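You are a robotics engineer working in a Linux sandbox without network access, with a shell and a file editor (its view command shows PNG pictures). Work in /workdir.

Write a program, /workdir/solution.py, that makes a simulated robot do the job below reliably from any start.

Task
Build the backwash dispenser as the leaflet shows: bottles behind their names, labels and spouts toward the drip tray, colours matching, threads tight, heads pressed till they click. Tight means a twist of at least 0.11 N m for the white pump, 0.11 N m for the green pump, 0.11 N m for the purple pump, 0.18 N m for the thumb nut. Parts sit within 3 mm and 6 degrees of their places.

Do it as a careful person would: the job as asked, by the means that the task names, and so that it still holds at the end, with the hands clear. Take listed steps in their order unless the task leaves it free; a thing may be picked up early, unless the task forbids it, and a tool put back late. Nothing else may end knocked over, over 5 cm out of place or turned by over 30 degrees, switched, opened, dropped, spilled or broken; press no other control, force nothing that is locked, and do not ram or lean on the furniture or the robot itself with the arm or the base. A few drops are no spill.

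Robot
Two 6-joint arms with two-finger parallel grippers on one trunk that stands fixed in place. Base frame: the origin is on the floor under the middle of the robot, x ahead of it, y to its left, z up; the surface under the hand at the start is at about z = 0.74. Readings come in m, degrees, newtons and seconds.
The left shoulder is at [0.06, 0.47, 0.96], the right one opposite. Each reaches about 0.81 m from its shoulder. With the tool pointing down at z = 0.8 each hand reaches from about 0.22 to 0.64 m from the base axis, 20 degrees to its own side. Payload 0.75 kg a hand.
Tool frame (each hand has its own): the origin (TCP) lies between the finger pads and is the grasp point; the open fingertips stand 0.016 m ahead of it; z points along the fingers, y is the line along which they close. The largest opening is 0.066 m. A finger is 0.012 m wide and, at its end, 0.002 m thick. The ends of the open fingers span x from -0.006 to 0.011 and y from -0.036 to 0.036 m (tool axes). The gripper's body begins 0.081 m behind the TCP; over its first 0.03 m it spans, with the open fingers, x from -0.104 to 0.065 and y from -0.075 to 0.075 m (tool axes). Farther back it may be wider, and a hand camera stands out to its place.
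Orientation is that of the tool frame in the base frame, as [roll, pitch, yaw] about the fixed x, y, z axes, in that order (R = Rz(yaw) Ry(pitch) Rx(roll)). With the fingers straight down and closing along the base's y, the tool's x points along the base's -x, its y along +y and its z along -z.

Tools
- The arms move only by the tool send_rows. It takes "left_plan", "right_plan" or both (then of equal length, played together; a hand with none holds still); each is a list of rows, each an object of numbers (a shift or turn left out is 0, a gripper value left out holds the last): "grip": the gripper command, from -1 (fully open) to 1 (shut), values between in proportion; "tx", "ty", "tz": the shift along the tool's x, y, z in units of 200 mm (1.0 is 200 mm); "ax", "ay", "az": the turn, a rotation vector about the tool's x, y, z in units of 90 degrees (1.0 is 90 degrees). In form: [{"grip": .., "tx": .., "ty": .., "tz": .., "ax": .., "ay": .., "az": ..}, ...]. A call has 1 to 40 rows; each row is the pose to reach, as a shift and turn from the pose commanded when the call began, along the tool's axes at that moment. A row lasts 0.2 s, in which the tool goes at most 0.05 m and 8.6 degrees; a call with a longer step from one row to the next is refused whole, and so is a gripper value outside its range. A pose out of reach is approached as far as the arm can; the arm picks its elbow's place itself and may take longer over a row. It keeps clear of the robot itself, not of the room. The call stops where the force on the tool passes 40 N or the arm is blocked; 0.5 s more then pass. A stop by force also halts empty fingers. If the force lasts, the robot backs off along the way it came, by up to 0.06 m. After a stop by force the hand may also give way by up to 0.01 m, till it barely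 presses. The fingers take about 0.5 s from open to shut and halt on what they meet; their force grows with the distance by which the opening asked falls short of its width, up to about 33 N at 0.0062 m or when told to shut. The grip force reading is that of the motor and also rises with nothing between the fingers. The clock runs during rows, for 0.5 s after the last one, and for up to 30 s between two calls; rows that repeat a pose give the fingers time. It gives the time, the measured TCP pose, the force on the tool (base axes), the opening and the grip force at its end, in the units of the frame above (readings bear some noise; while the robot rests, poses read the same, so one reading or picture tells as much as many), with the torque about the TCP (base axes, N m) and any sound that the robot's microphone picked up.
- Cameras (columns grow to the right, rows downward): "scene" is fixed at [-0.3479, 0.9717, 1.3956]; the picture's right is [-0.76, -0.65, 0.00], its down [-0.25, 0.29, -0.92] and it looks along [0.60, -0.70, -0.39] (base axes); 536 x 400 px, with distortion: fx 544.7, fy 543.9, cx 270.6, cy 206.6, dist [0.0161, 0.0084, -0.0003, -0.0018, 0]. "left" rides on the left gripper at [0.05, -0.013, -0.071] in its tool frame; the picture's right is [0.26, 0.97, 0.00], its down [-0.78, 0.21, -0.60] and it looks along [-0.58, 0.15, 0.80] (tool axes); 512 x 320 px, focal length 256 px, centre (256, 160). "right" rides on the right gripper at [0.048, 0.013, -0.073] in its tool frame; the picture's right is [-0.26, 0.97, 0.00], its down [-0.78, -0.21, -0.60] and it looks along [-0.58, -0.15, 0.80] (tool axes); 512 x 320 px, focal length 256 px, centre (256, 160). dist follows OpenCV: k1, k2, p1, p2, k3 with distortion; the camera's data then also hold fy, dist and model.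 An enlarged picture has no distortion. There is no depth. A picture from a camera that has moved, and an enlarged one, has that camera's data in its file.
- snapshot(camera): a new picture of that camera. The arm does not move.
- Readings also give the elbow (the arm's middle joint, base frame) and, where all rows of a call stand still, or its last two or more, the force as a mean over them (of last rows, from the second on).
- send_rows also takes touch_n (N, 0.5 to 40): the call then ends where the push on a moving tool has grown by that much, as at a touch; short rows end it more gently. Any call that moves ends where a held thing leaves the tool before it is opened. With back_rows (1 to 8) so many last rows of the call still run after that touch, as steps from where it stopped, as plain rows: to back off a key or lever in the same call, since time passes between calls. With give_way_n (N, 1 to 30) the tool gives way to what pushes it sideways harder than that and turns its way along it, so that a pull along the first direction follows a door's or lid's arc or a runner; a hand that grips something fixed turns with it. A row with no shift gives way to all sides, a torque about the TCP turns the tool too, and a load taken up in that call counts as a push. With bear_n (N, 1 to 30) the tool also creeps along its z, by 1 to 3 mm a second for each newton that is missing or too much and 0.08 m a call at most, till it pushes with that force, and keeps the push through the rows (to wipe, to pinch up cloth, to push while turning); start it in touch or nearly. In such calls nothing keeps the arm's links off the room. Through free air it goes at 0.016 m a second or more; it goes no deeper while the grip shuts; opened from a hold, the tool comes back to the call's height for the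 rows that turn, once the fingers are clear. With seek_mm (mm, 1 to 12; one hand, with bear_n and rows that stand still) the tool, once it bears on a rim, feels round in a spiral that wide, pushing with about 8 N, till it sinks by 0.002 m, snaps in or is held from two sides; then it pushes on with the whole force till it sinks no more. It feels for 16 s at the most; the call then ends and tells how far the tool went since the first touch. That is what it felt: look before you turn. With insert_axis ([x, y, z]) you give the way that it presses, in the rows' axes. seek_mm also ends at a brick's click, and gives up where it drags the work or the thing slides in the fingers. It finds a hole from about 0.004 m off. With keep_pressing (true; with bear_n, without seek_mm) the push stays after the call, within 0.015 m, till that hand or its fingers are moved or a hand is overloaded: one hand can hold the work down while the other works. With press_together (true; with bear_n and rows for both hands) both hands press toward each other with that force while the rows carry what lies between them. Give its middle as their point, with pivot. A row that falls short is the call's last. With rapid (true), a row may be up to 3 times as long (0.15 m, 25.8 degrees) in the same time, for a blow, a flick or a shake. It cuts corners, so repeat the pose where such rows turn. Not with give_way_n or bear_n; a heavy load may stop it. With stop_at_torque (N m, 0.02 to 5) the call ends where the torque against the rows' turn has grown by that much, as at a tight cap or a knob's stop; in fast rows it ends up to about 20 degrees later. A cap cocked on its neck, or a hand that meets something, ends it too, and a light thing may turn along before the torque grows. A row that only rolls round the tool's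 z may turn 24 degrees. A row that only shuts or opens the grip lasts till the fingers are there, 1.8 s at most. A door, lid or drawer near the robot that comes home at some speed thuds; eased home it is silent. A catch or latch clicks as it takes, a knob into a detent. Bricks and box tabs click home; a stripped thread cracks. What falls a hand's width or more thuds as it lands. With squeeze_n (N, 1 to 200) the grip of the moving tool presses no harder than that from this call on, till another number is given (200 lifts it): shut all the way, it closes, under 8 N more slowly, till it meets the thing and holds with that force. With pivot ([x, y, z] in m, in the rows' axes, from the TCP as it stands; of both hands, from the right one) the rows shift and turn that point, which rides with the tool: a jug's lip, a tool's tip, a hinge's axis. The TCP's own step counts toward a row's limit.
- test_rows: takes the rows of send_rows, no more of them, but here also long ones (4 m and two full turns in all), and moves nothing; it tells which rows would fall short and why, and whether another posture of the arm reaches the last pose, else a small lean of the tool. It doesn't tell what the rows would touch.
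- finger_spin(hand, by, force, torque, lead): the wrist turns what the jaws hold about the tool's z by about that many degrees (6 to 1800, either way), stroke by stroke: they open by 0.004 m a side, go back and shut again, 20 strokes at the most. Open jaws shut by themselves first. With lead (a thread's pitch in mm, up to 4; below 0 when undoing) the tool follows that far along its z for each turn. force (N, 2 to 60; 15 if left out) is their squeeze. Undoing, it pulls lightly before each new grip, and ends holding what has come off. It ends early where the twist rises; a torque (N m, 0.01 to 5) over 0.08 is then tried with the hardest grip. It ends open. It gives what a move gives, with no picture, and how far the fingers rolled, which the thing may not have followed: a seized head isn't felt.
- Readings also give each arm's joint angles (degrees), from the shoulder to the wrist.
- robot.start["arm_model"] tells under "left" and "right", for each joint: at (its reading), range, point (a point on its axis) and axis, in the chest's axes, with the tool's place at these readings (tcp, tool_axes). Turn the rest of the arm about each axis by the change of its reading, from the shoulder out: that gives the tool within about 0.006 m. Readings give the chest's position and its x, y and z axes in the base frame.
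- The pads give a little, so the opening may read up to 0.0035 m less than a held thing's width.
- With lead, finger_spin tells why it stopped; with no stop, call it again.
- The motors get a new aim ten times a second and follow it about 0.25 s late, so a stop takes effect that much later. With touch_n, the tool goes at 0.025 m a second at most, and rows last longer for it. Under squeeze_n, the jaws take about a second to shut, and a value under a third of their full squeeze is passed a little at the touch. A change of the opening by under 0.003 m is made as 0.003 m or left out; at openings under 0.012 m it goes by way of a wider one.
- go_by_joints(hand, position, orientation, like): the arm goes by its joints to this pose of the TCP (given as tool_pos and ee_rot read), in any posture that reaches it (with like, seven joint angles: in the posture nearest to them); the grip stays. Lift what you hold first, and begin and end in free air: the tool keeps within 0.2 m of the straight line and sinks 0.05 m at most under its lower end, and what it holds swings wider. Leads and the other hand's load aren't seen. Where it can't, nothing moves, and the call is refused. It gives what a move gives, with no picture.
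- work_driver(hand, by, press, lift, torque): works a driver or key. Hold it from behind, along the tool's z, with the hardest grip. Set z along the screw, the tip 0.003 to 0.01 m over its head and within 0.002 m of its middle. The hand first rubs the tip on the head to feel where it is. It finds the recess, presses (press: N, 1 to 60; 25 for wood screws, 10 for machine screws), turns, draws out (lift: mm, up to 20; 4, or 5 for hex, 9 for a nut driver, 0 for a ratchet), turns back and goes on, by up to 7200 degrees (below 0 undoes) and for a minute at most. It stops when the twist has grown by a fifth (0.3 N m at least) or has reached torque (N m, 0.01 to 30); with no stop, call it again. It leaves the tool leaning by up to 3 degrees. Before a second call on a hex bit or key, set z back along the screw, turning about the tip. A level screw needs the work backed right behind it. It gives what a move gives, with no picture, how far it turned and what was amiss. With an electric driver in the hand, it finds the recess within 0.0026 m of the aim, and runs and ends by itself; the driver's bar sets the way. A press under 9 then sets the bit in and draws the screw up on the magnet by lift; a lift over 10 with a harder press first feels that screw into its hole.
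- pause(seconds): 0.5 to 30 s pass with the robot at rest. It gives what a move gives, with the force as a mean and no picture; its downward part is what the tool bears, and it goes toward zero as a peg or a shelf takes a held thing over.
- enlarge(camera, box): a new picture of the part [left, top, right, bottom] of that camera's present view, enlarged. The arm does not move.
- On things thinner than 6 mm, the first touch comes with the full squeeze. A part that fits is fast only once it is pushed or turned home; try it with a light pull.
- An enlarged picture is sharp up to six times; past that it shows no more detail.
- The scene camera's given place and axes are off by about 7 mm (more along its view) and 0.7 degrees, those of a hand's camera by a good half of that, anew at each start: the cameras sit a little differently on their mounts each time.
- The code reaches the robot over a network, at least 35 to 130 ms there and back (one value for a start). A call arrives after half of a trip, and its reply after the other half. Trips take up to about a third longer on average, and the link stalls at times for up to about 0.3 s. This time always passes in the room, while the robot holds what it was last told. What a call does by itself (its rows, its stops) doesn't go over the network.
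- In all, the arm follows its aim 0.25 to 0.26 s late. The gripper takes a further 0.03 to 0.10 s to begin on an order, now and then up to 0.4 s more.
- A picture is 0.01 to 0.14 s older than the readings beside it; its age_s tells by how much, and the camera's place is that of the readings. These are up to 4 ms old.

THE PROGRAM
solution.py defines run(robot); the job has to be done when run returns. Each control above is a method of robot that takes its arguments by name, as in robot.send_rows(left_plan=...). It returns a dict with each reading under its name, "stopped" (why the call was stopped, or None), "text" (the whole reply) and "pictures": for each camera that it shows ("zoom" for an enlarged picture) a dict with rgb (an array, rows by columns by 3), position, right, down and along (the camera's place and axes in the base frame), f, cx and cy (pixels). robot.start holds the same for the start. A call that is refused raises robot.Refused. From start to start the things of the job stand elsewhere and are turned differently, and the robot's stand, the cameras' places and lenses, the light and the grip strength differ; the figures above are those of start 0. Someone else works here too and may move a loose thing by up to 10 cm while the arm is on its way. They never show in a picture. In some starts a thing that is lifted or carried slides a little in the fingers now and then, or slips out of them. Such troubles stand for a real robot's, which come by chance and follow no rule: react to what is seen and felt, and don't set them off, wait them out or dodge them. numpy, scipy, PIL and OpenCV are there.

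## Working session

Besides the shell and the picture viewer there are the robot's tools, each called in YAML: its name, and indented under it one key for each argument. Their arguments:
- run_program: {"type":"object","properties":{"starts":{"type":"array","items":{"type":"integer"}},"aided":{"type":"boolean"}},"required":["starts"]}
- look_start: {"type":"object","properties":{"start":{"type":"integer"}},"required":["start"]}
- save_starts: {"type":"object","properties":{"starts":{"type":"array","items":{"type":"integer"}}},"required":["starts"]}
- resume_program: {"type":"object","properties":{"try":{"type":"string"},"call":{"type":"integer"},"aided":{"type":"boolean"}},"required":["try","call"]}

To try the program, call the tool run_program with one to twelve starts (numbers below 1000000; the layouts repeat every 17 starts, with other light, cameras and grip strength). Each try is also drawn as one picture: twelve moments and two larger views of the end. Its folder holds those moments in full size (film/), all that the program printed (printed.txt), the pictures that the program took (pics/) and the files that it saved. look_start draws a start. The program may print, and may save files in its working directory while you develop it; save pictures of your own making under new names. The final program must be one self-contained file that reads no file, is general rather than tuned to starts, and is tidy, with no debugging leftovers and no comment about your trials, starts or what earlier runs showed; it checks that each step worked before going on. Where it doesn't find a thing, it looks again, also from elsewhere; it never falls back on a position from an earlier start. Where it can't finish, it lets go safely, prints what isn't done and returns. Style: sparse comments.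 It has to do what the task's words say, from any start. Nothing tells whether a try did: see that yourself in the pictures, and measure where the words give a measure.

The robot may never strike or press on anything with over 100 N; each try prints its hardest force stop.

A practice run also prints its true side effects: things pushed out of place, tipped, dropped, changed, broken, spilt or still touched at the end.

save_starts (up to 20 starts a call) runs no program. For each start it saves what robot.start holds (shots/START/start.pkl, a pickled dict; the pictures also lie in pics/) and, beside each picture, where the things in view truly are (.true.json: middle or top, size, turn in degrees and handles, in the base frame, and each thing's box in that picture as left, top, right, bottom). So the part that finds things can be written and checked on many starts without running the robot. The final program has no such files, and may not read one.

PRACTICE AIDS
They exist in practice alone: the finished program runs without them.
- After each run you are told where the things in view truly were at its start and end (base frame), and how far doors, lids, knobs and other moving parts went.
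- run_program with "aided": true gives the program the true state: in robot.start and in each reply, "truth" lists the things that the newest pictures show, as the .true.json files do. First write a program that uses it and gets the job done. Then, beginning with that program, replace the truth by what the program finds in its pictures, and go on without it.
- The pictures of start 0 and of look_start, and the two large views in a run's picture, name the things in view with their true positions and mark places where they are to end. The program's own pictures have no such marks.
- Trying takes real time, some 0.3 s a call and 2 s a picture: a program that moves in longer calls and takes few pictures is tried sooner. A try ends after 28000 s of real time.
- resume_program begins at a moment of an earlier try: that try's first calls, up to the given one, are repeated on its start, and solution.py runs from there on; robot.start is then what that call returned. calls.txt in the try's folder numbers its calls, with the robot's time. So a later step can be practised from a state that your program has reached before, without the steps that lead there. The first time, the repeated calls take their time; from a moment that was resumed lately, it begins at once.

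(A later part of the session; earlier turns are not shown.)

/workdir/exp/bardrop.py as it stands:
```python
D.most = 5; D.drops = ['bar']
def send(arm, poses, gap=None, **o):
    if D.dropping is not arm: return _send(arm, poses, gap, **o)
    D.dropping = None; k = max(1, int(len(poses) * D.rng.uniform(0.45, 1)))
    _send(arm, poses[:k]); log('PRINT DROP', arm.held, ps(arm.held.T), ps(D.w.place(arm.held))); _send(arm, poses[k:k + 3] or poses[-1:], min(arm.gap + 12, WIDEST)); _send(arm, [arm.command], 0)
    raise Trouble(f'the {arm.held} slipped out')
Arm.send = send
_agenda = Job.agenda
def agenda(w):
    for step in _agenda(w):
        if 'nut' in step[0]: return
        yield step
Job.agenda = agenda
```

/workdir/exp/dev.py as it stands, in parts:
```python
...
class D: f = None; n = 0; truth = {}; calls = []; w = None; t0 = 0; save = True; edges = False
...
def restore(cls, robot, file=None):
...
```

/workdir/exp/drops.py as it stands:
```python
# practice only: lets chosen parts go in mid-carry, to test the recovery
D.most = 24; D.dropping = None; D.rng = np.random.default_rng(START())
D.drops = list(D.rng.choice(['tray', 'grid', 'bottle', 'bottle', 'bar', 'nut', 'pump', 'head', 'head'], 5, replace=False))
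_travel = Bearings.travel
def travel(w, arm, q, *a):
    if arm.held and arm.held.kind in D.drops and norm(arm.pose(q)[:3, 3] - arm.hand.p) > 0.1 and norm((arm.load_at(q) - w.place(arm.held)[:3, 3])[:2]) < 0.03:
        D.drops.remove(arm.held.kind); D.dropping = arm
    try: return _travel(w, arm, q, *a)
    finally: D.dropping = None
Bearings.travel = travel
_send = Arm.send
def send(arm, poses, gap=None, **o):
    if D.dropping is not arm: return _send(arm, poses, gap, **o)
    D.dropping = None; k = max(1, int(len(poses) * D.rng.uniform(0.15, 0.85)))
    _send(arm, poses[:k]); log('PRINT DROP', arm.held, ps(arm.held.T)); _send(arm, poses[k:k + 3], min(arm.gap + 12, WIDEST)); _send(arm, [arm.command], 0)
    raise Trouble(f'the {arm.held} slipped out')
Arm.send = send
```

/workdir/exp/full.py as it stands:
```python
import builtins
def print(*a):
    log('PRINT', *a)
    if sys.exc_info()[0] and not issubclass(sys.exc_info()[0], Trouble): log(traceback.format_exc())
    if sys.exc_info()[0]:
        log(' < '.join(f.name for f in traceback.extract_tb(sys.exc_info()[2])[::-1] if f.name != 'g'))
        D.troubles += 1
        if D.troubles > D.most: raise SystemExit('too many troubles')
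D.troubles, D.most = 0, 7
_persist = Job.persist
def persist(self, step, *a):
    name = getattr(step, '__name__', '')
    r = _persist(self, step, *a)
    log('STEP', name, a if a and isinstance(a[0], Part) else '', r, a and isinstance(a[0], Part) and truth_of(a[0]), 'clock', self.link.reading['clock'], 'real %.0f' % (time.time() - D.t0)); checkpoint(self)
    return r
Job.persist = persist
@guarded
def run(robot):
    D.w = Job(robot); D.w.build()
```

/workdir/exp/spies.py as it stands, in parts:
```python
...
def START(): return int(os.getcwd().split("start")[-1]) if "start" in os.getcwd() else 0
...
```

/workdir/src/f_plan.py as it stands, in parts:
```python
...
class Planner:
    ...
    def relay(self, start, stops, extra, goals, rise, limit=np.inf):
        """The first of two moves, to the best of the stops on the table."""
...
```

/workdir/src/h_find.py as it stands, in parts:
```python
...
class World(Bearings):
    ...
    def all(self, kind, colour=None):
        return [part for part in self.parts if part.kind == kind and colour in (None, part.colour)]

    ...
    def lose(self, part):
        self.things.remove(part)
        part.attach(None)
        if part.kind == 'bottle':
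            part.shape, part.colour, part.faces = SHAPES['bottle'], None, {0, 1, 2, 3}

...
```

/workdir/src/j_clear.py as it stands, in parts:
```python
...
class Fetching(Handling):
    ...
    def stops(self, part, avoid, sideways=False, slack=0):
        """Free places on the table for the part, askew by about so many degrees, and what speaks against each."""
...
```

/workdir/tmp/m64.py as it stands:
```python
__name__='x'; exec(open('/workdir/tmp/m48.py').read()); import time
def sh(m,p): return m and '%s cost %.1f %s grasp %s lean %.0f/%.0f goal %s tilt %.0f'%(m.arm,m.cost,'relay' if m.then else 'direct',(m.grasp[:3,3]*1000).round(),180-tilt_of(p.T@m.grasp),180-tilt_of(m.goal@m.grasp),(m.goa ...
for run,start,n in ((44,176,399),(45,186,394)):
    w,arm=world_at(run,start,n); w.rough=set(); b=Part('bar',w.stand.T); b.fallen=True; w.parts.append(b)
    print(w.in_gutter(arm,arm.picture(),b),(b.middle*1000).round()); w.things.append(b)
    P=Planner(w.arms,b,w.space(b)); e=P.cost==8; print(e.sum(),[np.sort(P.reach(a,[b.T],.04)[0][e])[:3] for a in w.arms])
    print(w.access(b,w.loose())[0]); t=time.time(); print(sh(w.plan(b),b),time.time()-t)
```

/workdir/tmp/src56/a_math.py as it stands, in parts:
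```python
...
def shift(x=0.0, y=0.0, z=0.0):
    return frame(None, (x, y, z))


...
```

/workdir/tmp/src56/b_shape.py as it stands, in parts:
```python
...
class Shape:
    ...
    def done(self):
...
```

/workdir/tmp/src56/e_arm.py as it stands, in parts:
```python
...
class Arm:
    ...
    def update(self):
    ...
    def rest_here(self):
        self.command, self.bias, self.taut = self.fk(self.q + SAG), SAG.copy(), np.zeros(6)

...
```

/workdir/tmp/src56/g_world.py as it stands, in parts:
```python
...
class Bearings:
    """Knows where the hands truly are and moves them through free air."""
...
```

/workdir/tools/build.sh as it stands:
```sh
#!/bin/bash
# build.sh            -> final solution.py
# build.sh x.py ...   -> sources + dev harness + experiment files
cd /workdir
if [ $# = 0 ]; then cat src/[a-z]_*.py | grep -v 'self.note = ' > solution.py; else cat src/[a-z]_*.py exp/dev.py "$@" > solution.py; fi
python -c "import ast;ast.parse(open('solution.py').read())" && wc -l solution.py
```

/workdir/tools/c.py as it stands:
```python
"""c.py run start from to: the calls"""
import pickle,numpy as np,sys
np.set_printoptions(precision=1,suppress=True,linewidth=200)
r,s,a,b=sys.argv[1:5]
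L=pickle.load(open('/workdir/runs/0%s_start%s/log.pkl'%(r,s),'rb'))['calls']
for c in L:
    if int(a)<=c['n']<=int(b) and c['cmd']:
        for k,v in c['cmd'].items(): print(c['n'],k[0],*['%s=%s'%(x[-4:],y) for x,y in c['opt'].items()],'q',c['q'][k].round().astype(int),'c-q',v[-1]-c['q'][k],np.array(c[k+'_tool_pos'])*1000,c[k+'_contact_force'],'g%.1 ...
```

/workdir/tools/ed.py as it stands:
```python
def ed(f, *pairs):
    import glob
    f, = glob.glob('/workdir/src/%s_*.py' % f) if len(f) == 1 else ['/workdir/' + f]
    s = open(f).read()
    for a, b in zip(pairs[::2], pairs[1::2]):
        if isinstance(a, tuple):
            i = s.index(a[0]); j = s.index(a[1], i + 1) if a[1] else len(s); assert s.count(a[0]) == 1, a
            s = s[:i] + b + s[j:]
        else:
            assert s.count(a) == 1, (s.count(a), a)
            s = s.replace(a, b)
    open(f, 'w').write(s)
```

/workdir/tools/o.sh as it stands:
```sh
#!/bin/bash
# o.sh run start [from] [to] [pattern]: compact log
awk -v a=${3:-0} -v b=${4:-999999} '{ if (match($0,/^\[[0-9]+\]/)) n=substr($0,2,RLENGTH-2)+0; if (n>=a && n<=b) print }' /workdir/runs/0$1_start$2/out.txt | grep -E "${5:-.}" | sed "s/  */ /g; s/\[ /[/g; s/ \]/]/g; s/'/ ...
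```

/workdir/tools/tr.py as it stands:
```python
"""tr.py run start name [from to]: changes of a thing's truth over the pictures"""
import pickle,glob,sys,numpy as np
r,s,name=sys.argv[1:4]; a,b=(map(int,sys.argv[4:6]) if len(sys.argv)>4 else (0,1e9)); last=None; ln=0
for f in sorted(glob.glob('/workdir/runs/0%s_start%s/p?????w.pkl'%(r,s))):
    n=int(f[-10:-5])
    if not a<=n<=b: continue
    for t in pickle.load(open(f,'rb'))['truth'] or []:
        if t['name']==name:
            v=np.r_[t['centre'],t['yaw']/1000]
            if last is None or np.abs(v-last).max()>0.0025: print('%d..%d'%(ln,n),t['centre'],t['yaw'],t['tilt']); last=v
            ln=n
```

```bash
cd /workdir && cat > tmp/ed60.py <<'E'
from ed import ed
ed('j', "if abs(axis[2]) < 0.7 else", "if abs(axis[2]) < 0.7 or part.kind == 'bar' else")
E
PYTHONPATH=tools python tmp/ed60.py; OMP_NUM_THREADS=1 timeout 500 python tmp/m64.py 2>&1 | cut -c1-250; ls runs/045_start186/state*; sed -n 385,390p runs/044_start176/calls.txt | cut -c1-150; cat > exp/r176.py <<'E'
@guarded
def run(robot):
    file, D.n, at = {176: ('044_start176/state00374', 389, (0.52, -0.03, 0.89)), 186: ('045_start186/state00345', 360, (0.55, 0.02, 0.89))}[START()]
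    n = D.n; w = restore(Job, robot, '/workdir/runs/%s.pkl' % file); D.n = n
    w.link.reading.update({k: v for k, v in robot.start.items() if k != 'pictures'})
    for a in w.arms: a.update(); a.rest_here()
    w.parked = [w.arms[1]]; w.fitted = [p for p in w.parts if p.parent]
    b, = w.all('bar'); b.T = shift(*at); b.fallen = True; w.lose(b)
    for p in w.all('bottle'): p.fallen = True
    w.persist(w.fit, b)
E
tools/build.sh exp/spies.py exp/full.py exp/r176.py; python tools/c.py 45 186 355 363 | cut -c1-150
```

```text
True [481. -65. 781.]
204 [array([4.97, 4.97, 5.06]), array([4.93, 4.93, 4.93])]
13.04373776802495
None 1.4597728252410889
True [517.  37. 780.]
204 [array([4.89, 4.89, 4.89]), array([4.92, 4.92, 4.93])]
13.480895527557628
None 1.4564242362976074
runs/045_start186/state00124.pkl
runs/045_start186/state00176.pkl
runs/045_start186/state00217.pkl
runs/045_start186/state00270.pkl
runs/045_start186/state00308.pkl
runs/045_start186/state00345.pkl
385 500.9 s snapshot
386 502.8 s send_rows
387 504.2 s send_rows
388 506.4 s send_rows
389 507.4 s send_rows
390 511.1 s send_rows
3022 solution.py
355 l plan=23 q [ -28   49   54  -44   63 -105] c-q [-0.2  0.8 -1.3 -0.6 -0.6 -0.2] [549.2  71.1 906.2] [-6.1, 2.9, -2.2] g41.6  
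356 l plan=1 q [ -28   51   49  -44   64 -107] c-q [-0.3  0.7 -0.7 -0.2 -0.8 -0.3] [556.3  62.6 909. ] [-7.5, 3.5, -0.6] g53.7  
357 l plan=1 q [ -28   51   48  -44   64 -107] c-q [-0.3  0.6 -0.4 -0.3 -0.9 -0.2] [556.7  62.4 908.8] [-4.0, 2.9, -0.3] g0.0  
358 l plan=2 ze_n=200 q [ -28   51   48  -43   65 -107] c-q [-0.3  0.4  0.  -0.6 -1.5 -0.1] [556.2  62.9 909.3] [-4.6, 2.7, -0.6] g52.1  
359 l plan=8 q [ -24   44   53  -43   69 -106] c-q [ 0.1 -1.1  0.4 -0.2 -0.7  0.1] [557.  104.1 950.5] [7.2, -3.2, -0.4] g52.1  
360 l plan=1 ze_n=200 q [ -24   44   53  -43   69 -106] c-q [ 0.3 -1.4  0.6  0.  -0.5  0.2] [556.9 104.2 950.5] [1.0, -0.2, 0.4] g66.0  
361 l plan=9 q [-42  36  71 -38  36 -72] c-q [-0.  -1.2  0.5 -0.6 -1.   0.9] [483.6 -14.5 943.7] [4.8, -4.6, -0.8] g66.0  
```

```bash
cd /workdir && cat > tmp/ed61.py <<'E'
from ed import ed
ed('j', """                move = planner.relay(part.T, *self.stops(part, avoid or (), True), stops[::5], 0.04)
""", """                lying, costs = self.stops(part, avoid or (), True)
                falls_flat = part.kind == 'bar'
                move = planner.relay(part.T, lying, costs, (lying if falls_flat else stops)[::5], 0.04)
""")
E
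PYTHONPATH=tools python tmp/ed61.py; OMP_NUM_THREADS=1 timeout 500 python tmp/m64.py 2>&1 | cut -c1-250; tools/build.sh exp/spies.py exp/full.py exp/r176.py
```

```text
True [481. -65. 781.]
204 [array([4.97, 4.97, 5.06]), array([4.93, 4.93, 4.93])]
13.04373776802495
left cost 33.4 relay grasp [-20.  23.   4.] lean 46/41 goal [333. 301. 756.] tilt 50 1.4155659675598145
True [517.  37. 780.]
204 [array([4.89, 4.89, 4.89]), array([4.92, 4.92, 4.93])]
13.480895527557628
left cost 33.7 relay grasp [-20. -27.   4.] lean 46/41 goal [379. 268. 757.] tilt 50 1.4869093894958496
3024 solution.py
```

resume_program:
  try: "044_start176"
  call: 389
  aided: true

```text
start 176: the program ran to its end; ended at 674 s after 124 calls; force stops 0; side effects: none; picture: runs/046_start176/film.png
truly, at the start (base frame, m): shampoo refill bottle middle [0.397, 0.31, 0.802], turned -16.0 degrees; conditioner refill bottle middle [0.382, 0.476, 0.802], turned -67.0 degrees; toner refill bottle middle [0.386, 0.165, 0.802], turned -58.0 degrees; locking bar middle [0.523, 0.305, 0.758], turned -93.0 degrees; drip tray middle [0.302, -0.173, 0.749], turned -93.0 degrees; drip grid middle [0.277, 0.076, 0.755], turned 101.0 degrees; white pump middle [0.704, -0.206, 0.752], turned 103.0 degrees; white pump head middle [0.412, -0.359, 0.749], turned -86.0 degrees; green pump middle [0.533, -0.29, 0.759], turned 87.0 degrees; green pump head middle [0.409, -0.41, 0.749], turned -90.0 degrees; purple pump middle [0.331, -0.396, 0.755], turned 116.0 degrees; purple pump head middle [0.386, -0.288, 0.749], turned -25.0 degrees; thumb nut middle [0.284, -0.423, 0.748], turned 30.0 degrees; thumb nut middle [0.368, -0.081, 0.748], turned 38.0 degrees; dispenser stand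 middle [0.484, -0.035, 0.804], turned -89.0 degrees; pump holder middle [0.497, -0.334, 0.796], turned -89.0 degrees
truly, at the end (base frame, m): shampoo refill bottle middle [0.598, 0.04, 0.774], turned -87.0 degrees; conditioner refill bottle middle [0.521, -0.034, 0.814], turned -89.0 degrees; toner refill bottle middle [0.522, -0.105, 0.814], turned -89.0 degrees; locking bar middle [0.477, -0.066, 0.78], turned -89.0 degrees; drip tray middle [0.458, -0.036, 0.761], turned -89.0 degrees; drip grid middle [0.457, -0.037, 0.771], turned 91.0 degrees; white pump middle [0.704, -0.206, 0.752], turned 103.0 degrees; white pump head middle [0.412, -0.359, 0.749], turned -86.0 degrees; green pump middle [0.533, -0.29, 0.759], turned 87.0 degrees; green pump head middle [0.409, -0.41, 0.749], turned -90.0 degrees; purple pump middle [0.331, -0.396, 0.755], turned 116.0 degrees; purple pump head middle [0.386, -0.288, 0.749], turned -25.0 degrees; thumb nut middle [0.284, -0.423, 0.748], turned 30.0 degrees; thumb nut middle [0.368, -0.081, 0.748], turned 38.0 degrees; leaflet middle [0.765, 0.059, 0.873], turned -78.0 degrees; dispenser stand middle [0.484, -0.036, 0.804], turned -89.0 degrees
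```

```bash
cd /workdir && W=200 tools/o.sh 46 176 0 9999 "PRINT| < |examine|recheck|plan|track|take|discover" | head -60
```

```text
[397] examine (True, purple bottle)
[411] examine (False, white bottle)
[417] discover (left, 414, [white bottle])
[417] recheck (False, white bottle, False, [522.7 36.5 751.4] yaw 3.3 tilt 0.6)
[425] examine (True, green bottle)
[430] discover (left, 428, [])
[435] discover (left, 432, [white bottle])
[435] recheck (False, white bottle, False, [628. 47.7 780.8] yaw -152.3 tilt 78.2)
[438] discover (left, 437, [])
[441] recheck (True, white bottle, False, [542.1 38.8 790.3] yaw 179.8 tilt 106.3)
[441] PRINT Trouble: the white bottle is out of reach.
[441] in_the_way < uncover < fetch < bring < install < fit < attempt
[449] examine (False, white bottle)
[453] recheck (True, white bottle, False, [541.2 38.9 790.7] yaw -178.3 tilt 106.8)
[453] PRINT Trouble: the white bottle is out of reach.
[453] in_the_way < uncover < fetch < bring < install < fit < attempt
[461] examine (False, white bottle)
[465] recheck (True, white bottle, False, [542.1 38.6 790.2] yaw -178.3 tilt 106.7)
[465] PRINT Trouble: the white bottle is out of reach.
[465] in_the_way < uncover < fetch < bring < install < fit < attempt
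[473] examine (False, white bottle)
[477] recheck (True, white bottle, False, [541.9 38.8 790.7] yaw -178.0 tilt 106.8)
[477] PRINT Trouble: the white bottle is out of reach.
[477] in_the_way < uncover < fetch < bring < install < fit < attempt
[485] examine (False, white bottle)
[489] recheck (True, white bottle, False, [542.1 39. 790.4] yaw -178.1 tilt 106.7)
[489] PRINT Trouble: the white bottle is out of reach.
[489] in_the_way < uncover < fetch < bring < install < fit < attempt
[497] examine (False, white bottle)
[501] recheck (True, white bottle, False, [541.8 38.3 790.2] yaw -177.4 tilt 106.7)
[501] PRINT Trouble: the white bottle is out of reach.
[501] in_the_way < uncover < fetch < bring < install < fit < attempt
[509] examine (False, white bottle)
[513] recheck (True, white bottle, False, [541.6 39.1 791.9] yaw -179.0 tilt 106.6)
[513] PRINT Trouble: the white bottle is out of reach.
[513] in_the_way < uncover < fetch < bring < install < fit < attempt
```

resume_program:
  try: "045_start186"
  call: 360
  aided: true

```text
start 186: the program ran to its end; ended at 715 s after 147 calls; force stops 0; side effects: none; picture: runs/047_start186/film.png
truly, at the start (base frame, m): shampoo refill bottle middle [0.347, 0.208, 0.802], turned -76.0 degrees; conditioner refill bottle middle [0.438, 0.409, 0.802], turned 89.0 degrees; toner refill bottle middle [0.446, 0.221, 0.802], turned 128.0 degrees; locking bar middle [0.582, 0.355, 0.758], turned -91.0 degrees; drip tray middle [0.341, -0.14, 0.749], turned -101.0 degrees; drip grid middle [0.362, 0.411, 0.755], turned -94.0 degrees; white pump middle [0.354, -0.334, 0.752], turned -7.0 degrees; white pump head middle [0.51, -0.348, 0.749], turned -125.0 degrees; green pump middle [0.688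, -0.222, 0.752], turned -71.0 degrees; green pump head middle [0.561, -0.465, 0.749], turned -68.0 degrees; purple pump middle [0.468, -0.465, 0.753], turned -4.0 degrees; purple pump head middle [0.475, -0.265, 0.749], turned -65.0 degrees; thumb nut middle [0.396, 0.03, 0.748], turned -4.0 degrees; thumb nut middle [0.375, -0.494, 0.748], turned -66.0 degrees; dispenser stand middle [0.523, 0.013, 0.804], turned -90.0 degrees; pump holder middle [0.601, -0.302, 0.796], turned -92.0 degrees
truly, at the end (base frame, m): shampoo refill bottle middle [0.559, 0.083, 0.814], turned -90.0 degrees; conditioner refill bottle middle [0.559, 0.013, 0.814], turned -90.0 degrees; toner refill bottle middle [0.559, -0.057, 0.814], turned -90.0 degrees; locking bar middle [0.558, 0.012, 0.852], turned 90.0 degrees; drip tray middle [0.497, 0.014, 0.761], turned -90.0 degrees; drip grid middle [0.496, 0.013, 0.771], turned -90.0 degrees; white pump middle [0.354, -0.334, 0.752], turned -7.0 degrees; green pump middle [0.688, -0.222, 0.752], turned -71.0 degrees; green pump head middle [0.561, -0.465, 0.749], turned -68.0 degrees; purple pump middle [0.468, -0.465, 0.753], turned -4.0 degrees; purple pump head middle [0.475, -0.265, 0.749], turned -65.0 degrees; thumb nut middle [0.396, 0.03, 0.748], turned -4.0 degrees; thumb nut middle [0.375, -0.494, 0.748], turned -66.0 degrees; dispenser stand middle [0.523, 0.013, 0.804], turned -90.0 degrees; leaflet middle [0.779, 0.089, 0.873], turned -85.0 degrees; bar rest middle [0.582, 0.355, 0.747], turned -91.0 degrees
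```

```bash
cd /workdir && W=200 tools/o.sh 47 186 0 9999 "PRINT| < |examine|recheck|plan|track|take|discover|measure|STEP" | head -60;  python tools/tr.py 47 186 'locking bar' | tr '\n' ';'
```

```text
[368] examine (True, purple bottle)
[377] examine (True, white bottle)
[386] examine (True, green bottle)
[391] discover (left, 389, [bar])
[393] discover (left, 393, [])
[397] discover (left, 395, [bar])
[397] recheck (False, bar, False, [514.3 37.2 776.7] yaw 0.1 tilt 45.0)
[400] discover (left, 399, [bar])
[402] discover (left, 402, [])
[404] recheck (True, bar, False, [514.6 37.4 776.8] yaw 0.4 tilt 44.0)
[404] plan ==== bar left cost 34.0 relay grasp [-19. -28.5 4.] yaw 90.0 tilt 90.0 lean 46/40 q [-57. 57. 60. 55. 48. -3.] [-21. 47. 84. -14. 88. -109.]
[406] track (True, bar, 0.95 29, [3.27 -6.15 0.01] mm [-0.21 0.12 1.25] deg, [-0.03 0.03 0.31] mm [-0. -0. 0.] deg)
[408] track (True, bar, 0.95 28, [-1.22 0.15 0.02] mm [-0.07 -0.24 0.01] deg, [-0.03 0.01 0.23] mm [-0. -0. 0.] deg)
[411] take (True, bar, gap 7.7 of 8.0, [-0.16 0. 0.47] mm [-0.24 0.76 -0.51] deg)
[413] measure (0.00 13, [-0.01 0.36 -0.61] mm [-0.2 -2.02 -0.13] deg, sd, [2.5 0.42 1.77] mm [0.71 3.44 0.89] deg, gap 7.7, ([3.7, -5.4, -4.5]))
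[416] measure (0.00 14, [-0.04 0.07 0.77] mm [-0.55 -2.13 -0.44] deg, sd, [2.5 0.47 1.68] mm [0.79 3.11 0.96] deg, gap 7.7, ([0.6, -0.4, 0.5]))
[425] discover (left, 423, [])
[425] recheck (False, bar, False, [380.5 259.9 740.4] yaw -1.3 tilt 0.8)
[428] recheck (True, bar, False, [380.4 260.1 740.4] yaw -1.5 tilt 0.3)
[428] plan ==== bar left cost 5.8 direct grasp [0. 46.7 12.5] yaw -90.0 tilt 135.0 lean 45/45 q [-4. 34. 125. -72. 48. -31.] [-28. 54. 52. -47. 58. -101.]
[430] track (True, bar, 0.97 63, [0.31 -0.06 -0.64] mm [0.11 -0.42 0.09] deg, [0. 0. -0.05] mm [-0. 0. -0.] deg)
[432] track (True, bar, 0.95 60, [0.25 -0.29 0.26] mm [0.21 -2.39 0.03] deg, [-0. 0. 0.01] mm [-0. -0. -0.] deg)
[437] take (True, bar, gap 41.8 of 42.0, [1.55 0.08 -0.44] mm [0.47 0.55 -0.43] deg)
[439] measure (0.83 44, [2.7 0.25 3.62] mm [0.82 0.73 -0.87] deg, sd, [0.35 0.2 0.48] mm [1.09 0.57 1.14] deg, gap 41.6, ([2.5, -0.2, -4.6]))
[441] measure (0.94 45, [0.03 -0.27 -0.99] mm [-0.52 -4.12 -0.09] deg, sd, [0.31 0.18 0.35] mm [0.97 0.54 1.] deg, gap 41.6, ([-6.6, 4. , -1.6]))
[445] measure (0.93 117, [0.36 -0.06 0.25] mm [-0.27 -0.61 -0.19] deg, sd, [0.2 0.13 0.23] mm [0.47 0.17 0.46] deg, gap 41.6, ([-7.1, 4.3, -1.7]))
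[448] measure (0.96 118, [0.07 -0.03 -0.02] mm [-0.04 0.41 0.03] deg, sd, [0.2 0.13 0.22] mm [0.46 0.17 0.46] deg, gap 41.6, ([3.7, -3. , -3.1]))
[476] measure (0.97 87, [-0.06 0.06 -0.73] mm [0.67 2.7 1.2] deg, sd, [0.28 0.14 0.32] mm [0.54 0.19 0.53] deg, gap 41.6, ([2.1, -0.6, 2.9]))
[480] measure (0.95 121, [0.38 0.01 0.2] mm [-0.31 0.19 -0.49] deg, sd, [0.19 0.12 0.2] mm [0.44 0.15 0.44] deg, gap 41.6, ([7.6, -3.2, -3.6]))
[501] measure (0.96 79, [-0.15 0.14 -0.21] mm [0.15 0.24 0.65] deg, sd, [0.31 0.16 0.33] mm [0.59 0.22 0.59] deg, gap 41.6, ([2.4, -0.7, 0.4]))
[507] STEP fit (bar,) True ([0.558, 0.012, 0.852], [0.848, 0.856], 90.0, 180) clock 714.4 real 229
0..362 [0.515, 0.037, 0.78] -90.0 136;408..413 [0.488, 0.063, 0.822] -89.0 136;413..416 [0.377, 0.262, 0.803] 89.0 129;416..439 [0.376, 0.249, 0.791] 89.0 179;439..441 [0.561, 0.018, 0.885] 90.0 175;445..447 [0.558, 0.013, 0.881] 90.0 179;448..475 [0.559, 0.013, 0.859] 90.0 177;476..479 [0.56, 0.012, 0.891] 91.0 179;480..500 [0.558, 0.012, 0.852] 91.0 179;
```

```bash
cd /workdir; sed "s/D.most = 5; D.drops = \['bar'\]/D.most = 12; D.drops = ['tray', 'grid', 'bottle', 'bottle', 'bottle']/; s/uniform(0.45, 1)/uniform(0.1, 1)/; s/if 'nut' in step/if 'drawing' in step/" exp/bardrop.py > exp/early.py; cat >> exp/early.py <<'E'
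D.done = []
_t2 = Bearings.travel
def travel(w, arm, q, *a):
    if arm.held in D.done: return _travel(w, arm, q, *a)
    n, part = len(D.drops), arm.held
    try: return _t2(w, arm, q, *a)
    finally:
        if len(D.drops) < n: D.done.append(part); D.most = D.troubles + 5
Bearings.travel = travel
E
tools/build.sh exp/spies.py exp/full.py exp/drops.py exp/early.py; python -c "import solution"
```

```text
3053 solution.py
```

run_program:
  starts: [191,192,193,194,195,196,197,198,199]
  aided: true

```text
start 191: the program ran to its end; ended at 1121 s after 713 calls; force stops 0; side effects: none; picture: runs/048_start191/film.png
truly, at the start (base frame, m): shampoo refill bottle middle [0.488, 0.295, 0.802], turned -72.0 degrees; conditioner refill bottle middle [0.532, 0.426, 0.802], turned -13.0 degrees; toner refill bottle middle [0.492, 0.195, 0.802], turned -66.0 degrees; locking bar middle [0.621, 0.284, 0.758], turned -110.0 degrees; drip tray middle [0.356, -0.161, 0.749], turned -101.0 degrees; drip grid middle [0.384, 0.208, 0.755], turned -103.0 degrees; white pump middle [0.338, -0.335, 0.755], turned -57.0 degrees; white pump head middle [0.452, -0.354, 0.749], turned -101.0 degrees; green pump middle [0.613, -0.471, 0.752], turned 11.0 degrees; green pump head middle [0.428, -0.425, 0.749], turned -120.0 degrees; purple pump middle [0.648, -0.263, 0.755], turned -31.0 degrees; purple pump head middle [0.445, -0.246, 0.749], turned -105.0 degrees; thumb nut middle [0.685, -0.387, 0.748], turned -142.0 degrees; thumb nut middle [0.355, -0.508, 0.748], turned 88.0 degrees; pump holder middle [0.546, -0.321, 0.796], turned -101.0 degrees; dispenser stand middle [0.53, -0.026, 0.804], turned -96.0 degrees
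truly, at the end (base frame, m): shampoo refill bottle middle [0.574, 0.039, 0.814], turned -97.0 degrees; conditioner refill bottle middle [0.566, -0.03, 0.814], turned -97.0 degrees; toner refill bottle middle [0.558, -0.099, 0.814], turned -96.0 degrees; locking bar middle [0.622, 0.283, 0.758], turned -110.0 degrees; drip tray middle [0.506, -0.023, 0.761], turned -97.0 degrees; drip grid middle [0.506, -0.023, 0.771], turned -97.0 degrees; white pump middle [0.338, -0.335, 0.755], turned -57.0 degrees; white pump head middle [0.452, -0.354, 0.749], turned -101.0 degrees; green pump middle [0.613, -0.471, 0.752], turned 11.0 degrees; green pump head middle [0.428, -0.425, 0.749], turned -120.0 degrees; purple pump head middle [0.445, -0.246, 0.749], turned -105.0 degrees; thumb nut middle [0.685, -0.387, 0.748], turned -142.0 degrees; thumb nut middle [0.355, -0.508, 0.748], turned 88.0 degrees; pump holder middle [0.546, -0.321, 0.796], turned -101.0 degrees

start 192: the program ran to its end; ended at 1068 s after 708 calls; force stops 0; side effects: none; picture: runs/048_start192/film.png
truly, at the start (base frame, m): shampoo refill bottle middle [0.489, 0.361, 0.802], turned -104.0 degrees; conditioner refill bottle middle [0.412, 0.49, 0.802], turned -46.0 degrees; toner refill bottle middle [0.504, 0.281, 0.802], turned -77.0 degrees; locking bar middle [0.627, 0.368, 0.758], turned -90.0 degrees; drip tray middle [0.339, -0.11, 0.749], turned -80.0 degrees; drip grid middle [0.346, 0.184, 0.755], turned -99.0 degrees; white pump middle [0.656, -0.515, 0.755], turned -65.0 degrees; white pump head middle [0.414, -0.29, 0.749], turned -56.0 degrees; green pump middle [0.645, 0.09, 0.755], turned 112.0 degrees; green pump head middle [0.485, -0.429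, 0.749], turned 4.0 degrees; purple pump middle [0.408, -0.001, 0.755], turned 93.0 degrees; purple pump head middle [0.553, -0.152, 0.749], turned -85.0 degrees; thumb nut middle [0.42, -0.209, 0.748], turned -56.0 degrees; thumb nut middle [0.364, -0.398, 0.748], turned 87.0 degrees; dispenser stand middle [0.537, 0.038, 0.804], turned -88.0 degrees; pump holder middle [0.627, -0.303, 0.796], turned -83.0 degrees
truly, at the end (base frame, m): shampoo refill bottle middle [0.533, 0.111, 0.814], turned -83.0 degrees; conditioner refill bottle middle [0.541, 0.041, 0.814], turned -83.0 degrees; toner refill bottle middle [0.549, -0.028, 0.814], turned -83.0 degrees; locking bar middle [0.627, 0.368, 0.758], turned -90.0 degrees; drip tray middle [0.481, 0.034, 0.761], turned -83.0 degrees; drip grid middle [0.481, 0.034, 0.771], turned -83.0 degrees; white pump middle [0.656, -0.515, 0.755], turned -65.0 degrees; white pump head middle [0.414, -0.29, 0.749], turned -56.0 degrees; green pump middle [0.34, 0.301, 0.755], turned -19.0 degrees; green pump head middle [0.485, -0.429, 0.749], turned 4.0 degrees; purple pump middle [0.502, -0.265, 0.755], turned 98.0 degrees; purple pump head middle [0.553, -0.152, 0.749], turned -85.0 degrees; thumb nut middle [0.42, -0.209, 0.748], turned -56.0 degrees; thumb nut middle [0.364, -0.398, 0.748], turned 87.0 degrees

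start 193: the program ran to its end; ended at 2129 s after 1272 calls; force stops 0; side effects: bw grid on the floor; picture: runs/048_start193/film.png
truly, at the start (base frame, m): shampoo refill bottle middle [0.397, 0.31, 0.802], turned -16.0 degrees; conditioner refill bottle middle [0.382, 0.476, 0.802], turned -67.0 degrees; toner refill bottle middle [0.386, 0.165, 0.802], turned -58.0 degrees; locking bar middle [0.523, 0.305, 0.758], turned -93.0 degrees; drip tray middle [0.302, -0.173, 0.749], turned -93.0 degrees; white pump middle [0.704, -0.206, 0.752], turned 103.0 degrees; white pump head middle [0.412, -0.359, 0.749], turned -86.0 degrees; green pump middle [0.533, -0.29, 0.759], turned 87.0 degrees; green pump head middle [0.409, -0.41, 0.749], turned -90.0 degrees; purple pump middle [0.331, -0.396, 0.755], turned 116.0 degrees; purple pump head middle [0.386, -0.288, 0.749], turned -25.0 degrees; thumb nut middle [0.284, -0.423, 0.748], turned 30.0 degrees; thumb nut middle [0.368, -0.081, 0.748], turned 38.0 degrees; pump holder middle [0.497, -0.334, 0.796], turned -89.0 degrees; dispenser stand middle [0.484, -0.035, 0.804], turned -89.0 degrees; bar rest middle [0.523, 0.305, 0.747], turned -93.0 degrees
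truly, at the end (base frame, m): shampoo refill bottle middle [0.397, 0.31, 0.802], turned -16.0 degrees; conditioner refill bottle middle [0.376, 0.044, 0.802], turned -77.0 degrees; toner refill bottle middle [0.386, 0.165, 0.802], turned -58.0 degrees; locking bar middle [0.523, 0.305, 0.758], turned -93.0 degrees; drip tray middle [0.458, -0.035, 0.761], turned -89.0 degrees; white pump middle [0.704, -0.206, 0.752], turned 103.0 degrees; white pump head middle [0.412, -0.359, 0.749], turned -86.0 degrees; green pump middle [0.533, -0.29, 0.759], turned 87.0 degrees; green pump head middle [0.409, -0.41, 0.749], turned -90.0 degrees; purple pump middle [0.331, -0.396, 0.755], turned 116.0 degrees; purple pump head middle [0.386, -0.288, 0.749], turned -25.0 degrees; thumb nut middle [0.284, -0.423, 0.748], turned 30.0 degrees; thumb nut middle [0.368, -0.081, 0.748], turned 39.0 degrees; dispenser stand middle [0.484, -0.036, 0.804], turned -89.0 degrees; pump holder middle [0.497, -0.334, 0.796], turned -89.0 degrees; leaflet middle [0.765, 0.059, 0.873], turned -78.0 degrees
SystemExit: too many troubles

start 194: the program ran to its end; ended at 1091 s after 706 calls; force stops 0; side effects: bw pump conditioner on the floor; picture: runs/048_start194/film.png
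truly, at the start (base frame, m): shampoo refill bottle middle [0.472, 0.359, 0.802], turned -94.0 degrees; conditioner refill bottle middle [0.458, 0.473, 0.802], turned 22.0 degrees; toner refill bottle middle [0.5, 0.222, 0.802], turned 165.0 degrees; locking bar middle [0.594, 0.351, 0.758], turned -91.0 degrees; drip tray middle [0.351, -0.156, 0.749], turned -72.0 degrees; drip grid middle [0.358, 0.304, 0.755], turned -101.0 degrees; white pump middle [0.292, -0.336, 0.755], turned 98.0 degrees; white pump head middle [0.372, -0.308, 0.749], turned -72.0 degrees; green pump middle [0.294, -0.016, 0.751], turned -40.0 degrees; green pump head middle [0.406, -0.491, 0.749], turned 61.0 degrees; purple pump middle [0.695, -0.298, 0.752], turned -53.0 degrees; purple pump head middle [0.473, -0.268, 0.749], turned -26.0 degrees; thumb nut middle [0.375, -0.017, 0.748], turned 152.0 degrees; thumb nut middle [0.446, -0.412, 0.748], turned -159.0 degrees; dispenser stand middle [0.532, 0.004, 0.804], turned -91.0 degrees; pump holder middle [0.598, -0.318, 0.796], turned -90.0 degrees
truly, at the end (base frame, m): shampoo refill bottle middle [0.57, 0.074, 0.814], turned -91.0 degrees; conditioner refill bottle middle [0.569, 0.004, 0.814], turned -90.0 degrees; toner refill bottle middle [0.568, -0.067, 0.814], turned -91.0 degrees; locking bar middle [0.594, 0.351, 0.758], turned -91.0 degrees; drip tray middle [0.507, 0.004, 0.761], turned -91.0 degrees; drip grid middle [0.507, 0.005, 0.771], turned -90.0 degrees; white pump middle [0.292, -0.336, 0.755], turned 98.0 degrees; white pump head middle [0.372, -0.308, 0.749], turned -72.0 degrees; green pump head middle [0.406, -0.491, 0.749], turned 61.0 degrees; purple pump middle [0.695, -0.298, 0.752], turned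 -53.0 degrees; purple pump head middle [0.473, -0.268, 0.749], turned -26.0 degrees; thumb nut middle [0.375, -0.017, 0.748], turned 152.0 degrees; thumb nut middle [0.446, -0.412, 0.748], turned -159.0 degrees

start 195: the program ran to its end; ended at 1778 s after 1174 calls; force stops 0; side effects: none; picture: runs/048_start195/film.png
truly, at the start (base frame, m): shampoo refill bottle middle [0.452, 0.376, 0.802], turned -66.0 degrees; conditioner refill bottle middle [0.42, 0.538, 0.802], turned 76.0 degrees; toner refill bottle middle [0.447, 0.287, 0.802], turned -64.0 degrees; locking bar middle [0.539, 0.395, 0.758], turned -78.0 degrees; drip tray middle [0.405, -0.057, 0.749], turned -61.0 degrees; drip grid middle [0.325, 0.384, 0.755], turned -65.0 degrees; white pump middle [0.422, -0.133, 0.762], turned -151.0 degrees; white pump head middle [0.553, -0.261, 0.749], turned -81.0 degrees; green pump middle [0.497, -0.377, 0.752], turned 157.0 degrees; green pump head middle [0.507, -0.325, 0.749], turned -83.0 degrees; purple pump middle [0.679, -0.058, 0.752], turned 52.0 degrees; purple pump head middle [0.464, -0.201, 0.749], turned -82.0 degrees; thumb nut middle [0.381, -0.293, 0.748], turned -72.0 degrees; thumb nut middle [0.437, -0.267, 0.748], turned 29.0 degrees; dispenser stand middle [0.545, 0.077, 0.804], turned -84.0 degrees; pump holder middle [0.634, -0.215, 0.796], turned -84.0 degrees
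truly, at the end (base frame, m): shampoo refill bottle middle [0.452, 0.376, 0.802], turned -66.0 degrees; conditioner refill bottle middle [0.42, 0.538, 0.802], turned 76.0 degrees; toner refill bottle middle [0.447, 0.288, 0.802], turned -64.0 degrees; locking bar middle [0.539, 0.395, 0.758], turned -78.0 degrees; drip tray middle [0.52, 0.074, 0.761], turned -84.0 degrees; drip grid middle [0.333, 0.314, 0.755], turned -53.0 degrees; white pump middle [0.329, 0.072, 0.752], turned -133.0 degrees; white pump head middle [0.553, -0.261, 0.749], turned -81.0 degrees; green pump middle [0.497, -0.377, 0.752], turned 157.0 degrees; green pump head middle [0.507, -0.325, 0.749], turned -83.0 degrees; purple pump middle [0.679, -0.058, 0.752], turned 52.0 degrees; purple pump head middle [0.464, -0.201, 0.749], turned -82.0 degrees; thumb nut middle [0.381, -0.293, 0.748], turned -72.0 degrees; thumb nut middle [0.437, -0.267, 0.748], turned 29.0 degrees
SystemExit: too many troubles

start 196: the program ran to its end; ended at 888 s after 627 calls; force stops 0; side effects: none; picture: runs/048_start196/film.png
truly, at the start (base frame, m): shampoo refill bottle middle [0.483, 0.363, 0.802], turned -84.0 degrees; conditioner refill bottle middle [0.483, 0.546, 0.802], turned -23.0 degrees; toner refill bottle middle [0.48, 0.273, 0.802], turned -72.0 degrees; locking bar middle [0.614, 0.373, 0.758], turned -92.0 degrees; drip tray middle [0.367, -0.073, 0.749], turned -92.0 degrees; drip grid middle [0.377, 0.164, 0.755], turned -104.0 degrees; white pump middle [0.412, -0.337, 0.755], turned 114.0 degrees; white pump head middle [0.475, -0.251, 0.749], turned -77.0 degrees; green pump middle [0.294, -0.184, 0.749], turned -144.0 degrees; green pump head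 middle [0.475, -0.337, 0.749], turned 168.0 degrees; purple pump middle [0.63, -0.149, 0.759], turned 85.0 degrees; purple pump head middle [0.507, -0.153, 0.749], turned 84.0 degrees; thumb nut middle [0.372, -0.38, 0.748], turned 178.0 degrees; thumb nut middle [0.314, -0.406, 0.748], turned 28.0 degrees; pump holder middle [0.591, -0.251, 0.796], turned -92.0 degrees; dispenser stand middle [0.546, 0.051, 0.804], turned -92.0 degrees
truly, at the end (base frame, m): shampoo refill bottle middle [0.584, 0.12, 0.814], turned -92.0 degrees; conditioner refill bottle middle [0.582, 0.049, 0.814], turned -92.0 degrees; toner refill bottle middle [0.579, -0.02, 0.814], turned -92.0 degrees; locking bar middle [0.614, 0.373, 0.758], turned -92.0 degrees; drip tray middle [0.521, 0.051, 0.761], turned -92.0 degrees; drip grid middle [0.522, 0.05, 0.771], turned -92.0 degrees; white pump middle [0.412, -0.337, 0.755], turned 114.0 degrees; white pump head middle [0.475, -0.251, 0.749], turned -77.0 degrees; green pump middle [0.294, -0.184, 0.749], turned -144.0 degrees; green pump head middle [0.475, -0.337, 0.749], turned 168.0 degrees; purple pump middle [0.63, -0.149, 0.759], turned 85.0 degrees; purple pump head middle [0.507, -0.153, 0.749], turned 84.0 degrees; thumb nut middle [0.372, -0.38, 0.748], turned 178.0 degrees; thumb nut middle [0.314, -0.406, 0.748], turned 28.0 degrees

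start 197: the program ran to its end; ended at 1544 s after 941 calls; force stops 0; side effects: none; picture: runs/048_start197/film.png
truly, at the start (base frame, m): shampoo refill bottle middle [0.442, 0.318, 0.802], turned -94.0 degrees; conditioner refill bottle middle [0.351, 0.458, 0.802], turned -113.0 degrees; toner refill bottle middle [0.456, 0.237, 0.802], turned -107.0 degrees; locking bar middle [0.579, 0.402, 0.758], turned -98.0 degrees; drip tray middle [0.376, -0.091, 0.749], turned -88.0 degrees; drip grid middle [0.347, 0.221, 0.755], turned -97.0 degrees; white pump middle [0.418, -0.053, 0.76], turned -30.0 degrees; white pump head middle [0.518, -0.235, 0.749], turned -94.0 degrees; green pump middle [0.308, -0.247, 0.755], turned 94.0 degrees; green pump head middle [0.507, -0.338, 0.749], turned 18.0 degrees; purple pump middle [0.708, -0.241, 0.752], turned -57.0 degrees; purple pump head middle [0.494, -0.148, 0.749], turned -93.0 degrees; thumb nut middle [0.43, -0.435, 0.748], turned 90.0 degrees; thumb nut middle [0.429, -0.322, 0.748], turned 100.0 degrees; dispenser stand middle [0.545, 0.046, 0.804], turned -88.0 degrees; bar rest middle [0.579, 0.402, 0.747], turned -98.0 degrees
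truly, at the end (base frame, m): shampoo refill bottle middle [0.442, 0.318, 0.802], turned -94.0 degrees; conditioner refill bottle middle [0.351, 0.458, 0.802], turned -113.0 degrees; toner refill bottle middle [0.456, 0.237, 0.802], turned -107.0 degrees; locking bar middle [0.579, 0.402, 0.758], turned -98.0 degrees; drip tray middle [0.521, 0.045, 0.761], turned -88.0 degrees; drip grid middle [0.538, 0.045, 0.777], turned -88.0 degrees; white pump middle [0.359, 0.062, 0.755], turned -150.0 degrees; white pump head middle [0.518, -0.235, 0.749], turned -94.0 degrees; green pump middle [0.308, -0.247, 0.755], turned 94.0 degrees; green pump head middle [0.507, -0.338, 0.749], turned 18.0 degrees; purple pump middle [0.708, -0.241, 0.752], turned -57.0 degrees; purple pump head middle [0.494, -0.148, 0.749], turned -93.0 degrees; thumb nut middle [0.43, -0.435, 0.748], turned 90.0 degrees; thumb nut middle [0.429, -0.322, 0.748], turned 100.0 degrees; pump holder middle [0.619, -0.24, 0.796], turned -81.0 degrees; dispenser stand middle [0.545, 0.046, 0.804], turned -88.0 degrees
SystemExit: too many troubles

start 198: the program ran to its end; ended at 990 s after 685 calls; force stops 0; side effects: none; picture: runs/048_start198/film.png
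truly, at the start (base frame, m): shampoo refill bottle middle [0.462, 0.26, 0.802], turned -79.0 degrees; conditioner refill bottle middle [0.384, 0.343, 0.802], turned 122.0 degrees; toner refill bottle middle [0.509, 0.144, 0.802], turned 150.0 degrees; locking bar middle [0.6, 0.298, 0.758], turned -84.0 degrees; drip tray middle [0.427, -0.162, 0.749], turned -76.0 degrees; drip grid middle [0.386, 0.142, 0.755], turned 84.0 degrees; white pump middle [0.748, -0.466, 0.752], turned -116.0 degrees; white pump head middle [0.454, -0.32, 0.749], turned -85.0 degrees; green pump middle [0.348, -0.365, 0.749], turned 137.0 degrees; green pump head middle [0.533, -0.414, 0.749], turned 79.0 degrees; purple pump middle [0.407, -0.483, 0.759], turned 141.0 degrees; purple pump head middle [0.56, -0.334, 0.749], turned 165.0 degrees; thumb nut middle [0.435, -0.491, 0.748], turned 36.0 degrees; thumb nut middle [0.35, -0.178, 0.748], turned -112.0 degrees; pump holder middle [0.669, -0.405, 0.796], turned -86.0 degrees; dispenser stand middle [0.572, -0.075, 0.804], turned -87.0 degrees
truly, at the end (base frame, m): shampoo refill bottle middle [0.604, -0.002, 0.814], turned -87.0 degrees; conditioner refill bottle middle [0.608, -0.074, 0.814], turned -177.0 degrees; toner refill bottle middle [0.612, -0.142, 0.814], turned -87.0 degrees; locking bar middle [0.6, 0.298, 0.758], turned -84.0 degrees; drip tray middle [0.547, -0.077, 0.761], turned -87.0 degrees; drip grid middle [0.546, -0.078, 0.771], turned 93.0 degrees; white pump middle [0.748, -0.466, 0.752], turned -116.0 degrees; white pump head middle [0.454, -0.32, 0.749], turned -85.0 degrees; green pump middle [0.348, -0.365, 0.749], turned 137.0 degrees; green pump head middle [0.533, -0.414, 0.749], turned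 79.0 degrees; purple pump middle [0.407, -0.483, 0.759], turned 141.0 degrees; purple pump head middle [0.56, -0.334, 0.749], turned 165.0 degrees; thumb nut middle [0.435, -0.491, 0.748], turned 36.0 degrees; thumb nut middle [0.35, -0.178, 0.748], turned -112.0 degrees

start 199: the program ran to its end; ended at 2638 s after 1510 calls; force stops 0; side effects: bw bottle toner on the floor; picture: runs/048_start199/film.png
truly, at the start (base frame, m): shampoo refill bottle middle [0.462, 0.378, 0.802], turned -104.0 degrees; conditioner refill bottle middle [0.516, 0.477, 0.802], turned -122.0 degrees; toner refill bottle middle [0.551, 0.308, 0.802], turned 114.0 degrees; locking bar middle [0.644, 0.402, 0.758], turned -78.0 degrees; drip tray middle [0.429, -0.061, 0.749], turned -68.0 degrees; drip grid middle [0.428, 0.167, 0.755], turned -86.0 degrees; white pump middle [0.381, -0.292, 0.756], turned 6.0 degrees; white pump head middle [0.582, -0.215, 0.749], turned -78.0 degrees; green pump middle [0.408, -0.354, 0.752], turned 37.0 degrees; green pump head middle [0.567, -0.336, 0.749], turned 78.0 degrees; purple pump middle [0.748, -0.24, 0.755], turned 124.0 degrees; purple pump head middle [0.553, -0.123, 0.749], turned -128.0 degrees; thumb nut middle [0.431, -0.204, 0.748], turned 116.0 degrees; thumb nut middle [0.628, -0.262, 0.748], turned 75.0 degrees; dispenser stand middle [0.582, 0.085, 0.804], turned -85.0 degrees; pump holder middle [0.706, -0.193, 0.796], turned -94.0 degrees
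truly, at the end (base frame, m): shampoo refill bottle middle [0.462, 0.378, 0.802], turned -104.0 degrees; conditioner refill bottle middle [0.516, 0.477, 0.802], turned -122.0 degrees; locking bar middle [0.644, 0.402, 0.758], turned -78.0 degrees; drip tray middle [0.558, 0.084, 0.761], turned -86.0 degrees; drip grid middle [0.558, 0.083, 0.771], turned -86.0 degrees; white pump middle [0.381, -0.292, 0.756], turned 6.0 degrees; white pump head middle [0.582, -0.215, 0.749], turned -78.0 degrees; green pump middle [0.408, -0.354, 0.752], turned 37.0 degrees; green pump head middle [0.567, -0.336, 0.749], turned 78.0 degrees; purple pump middle [0.748, -0.24, 0.755], turned 124.0 degrees; purple pump head middle [0.553, -0.123, 0.749], turned -128.0 degrees; thumb nut middle [0.431, -0.204, 0.748], turned 116.0 degrees; thumb nut middle [0.628, -0.262, 0.748], turned 75.0 degrees; dispenser stand middle [0.582, 0.085, 0.804], turned -85.0 degrees; bar rest middle [0.644, 0.402, 0.747], turned -78.0 degrees; leaflet middle [0.836, 0.186, 0.873], turned -83.0 degrees
SystemExit: too many troubles
```

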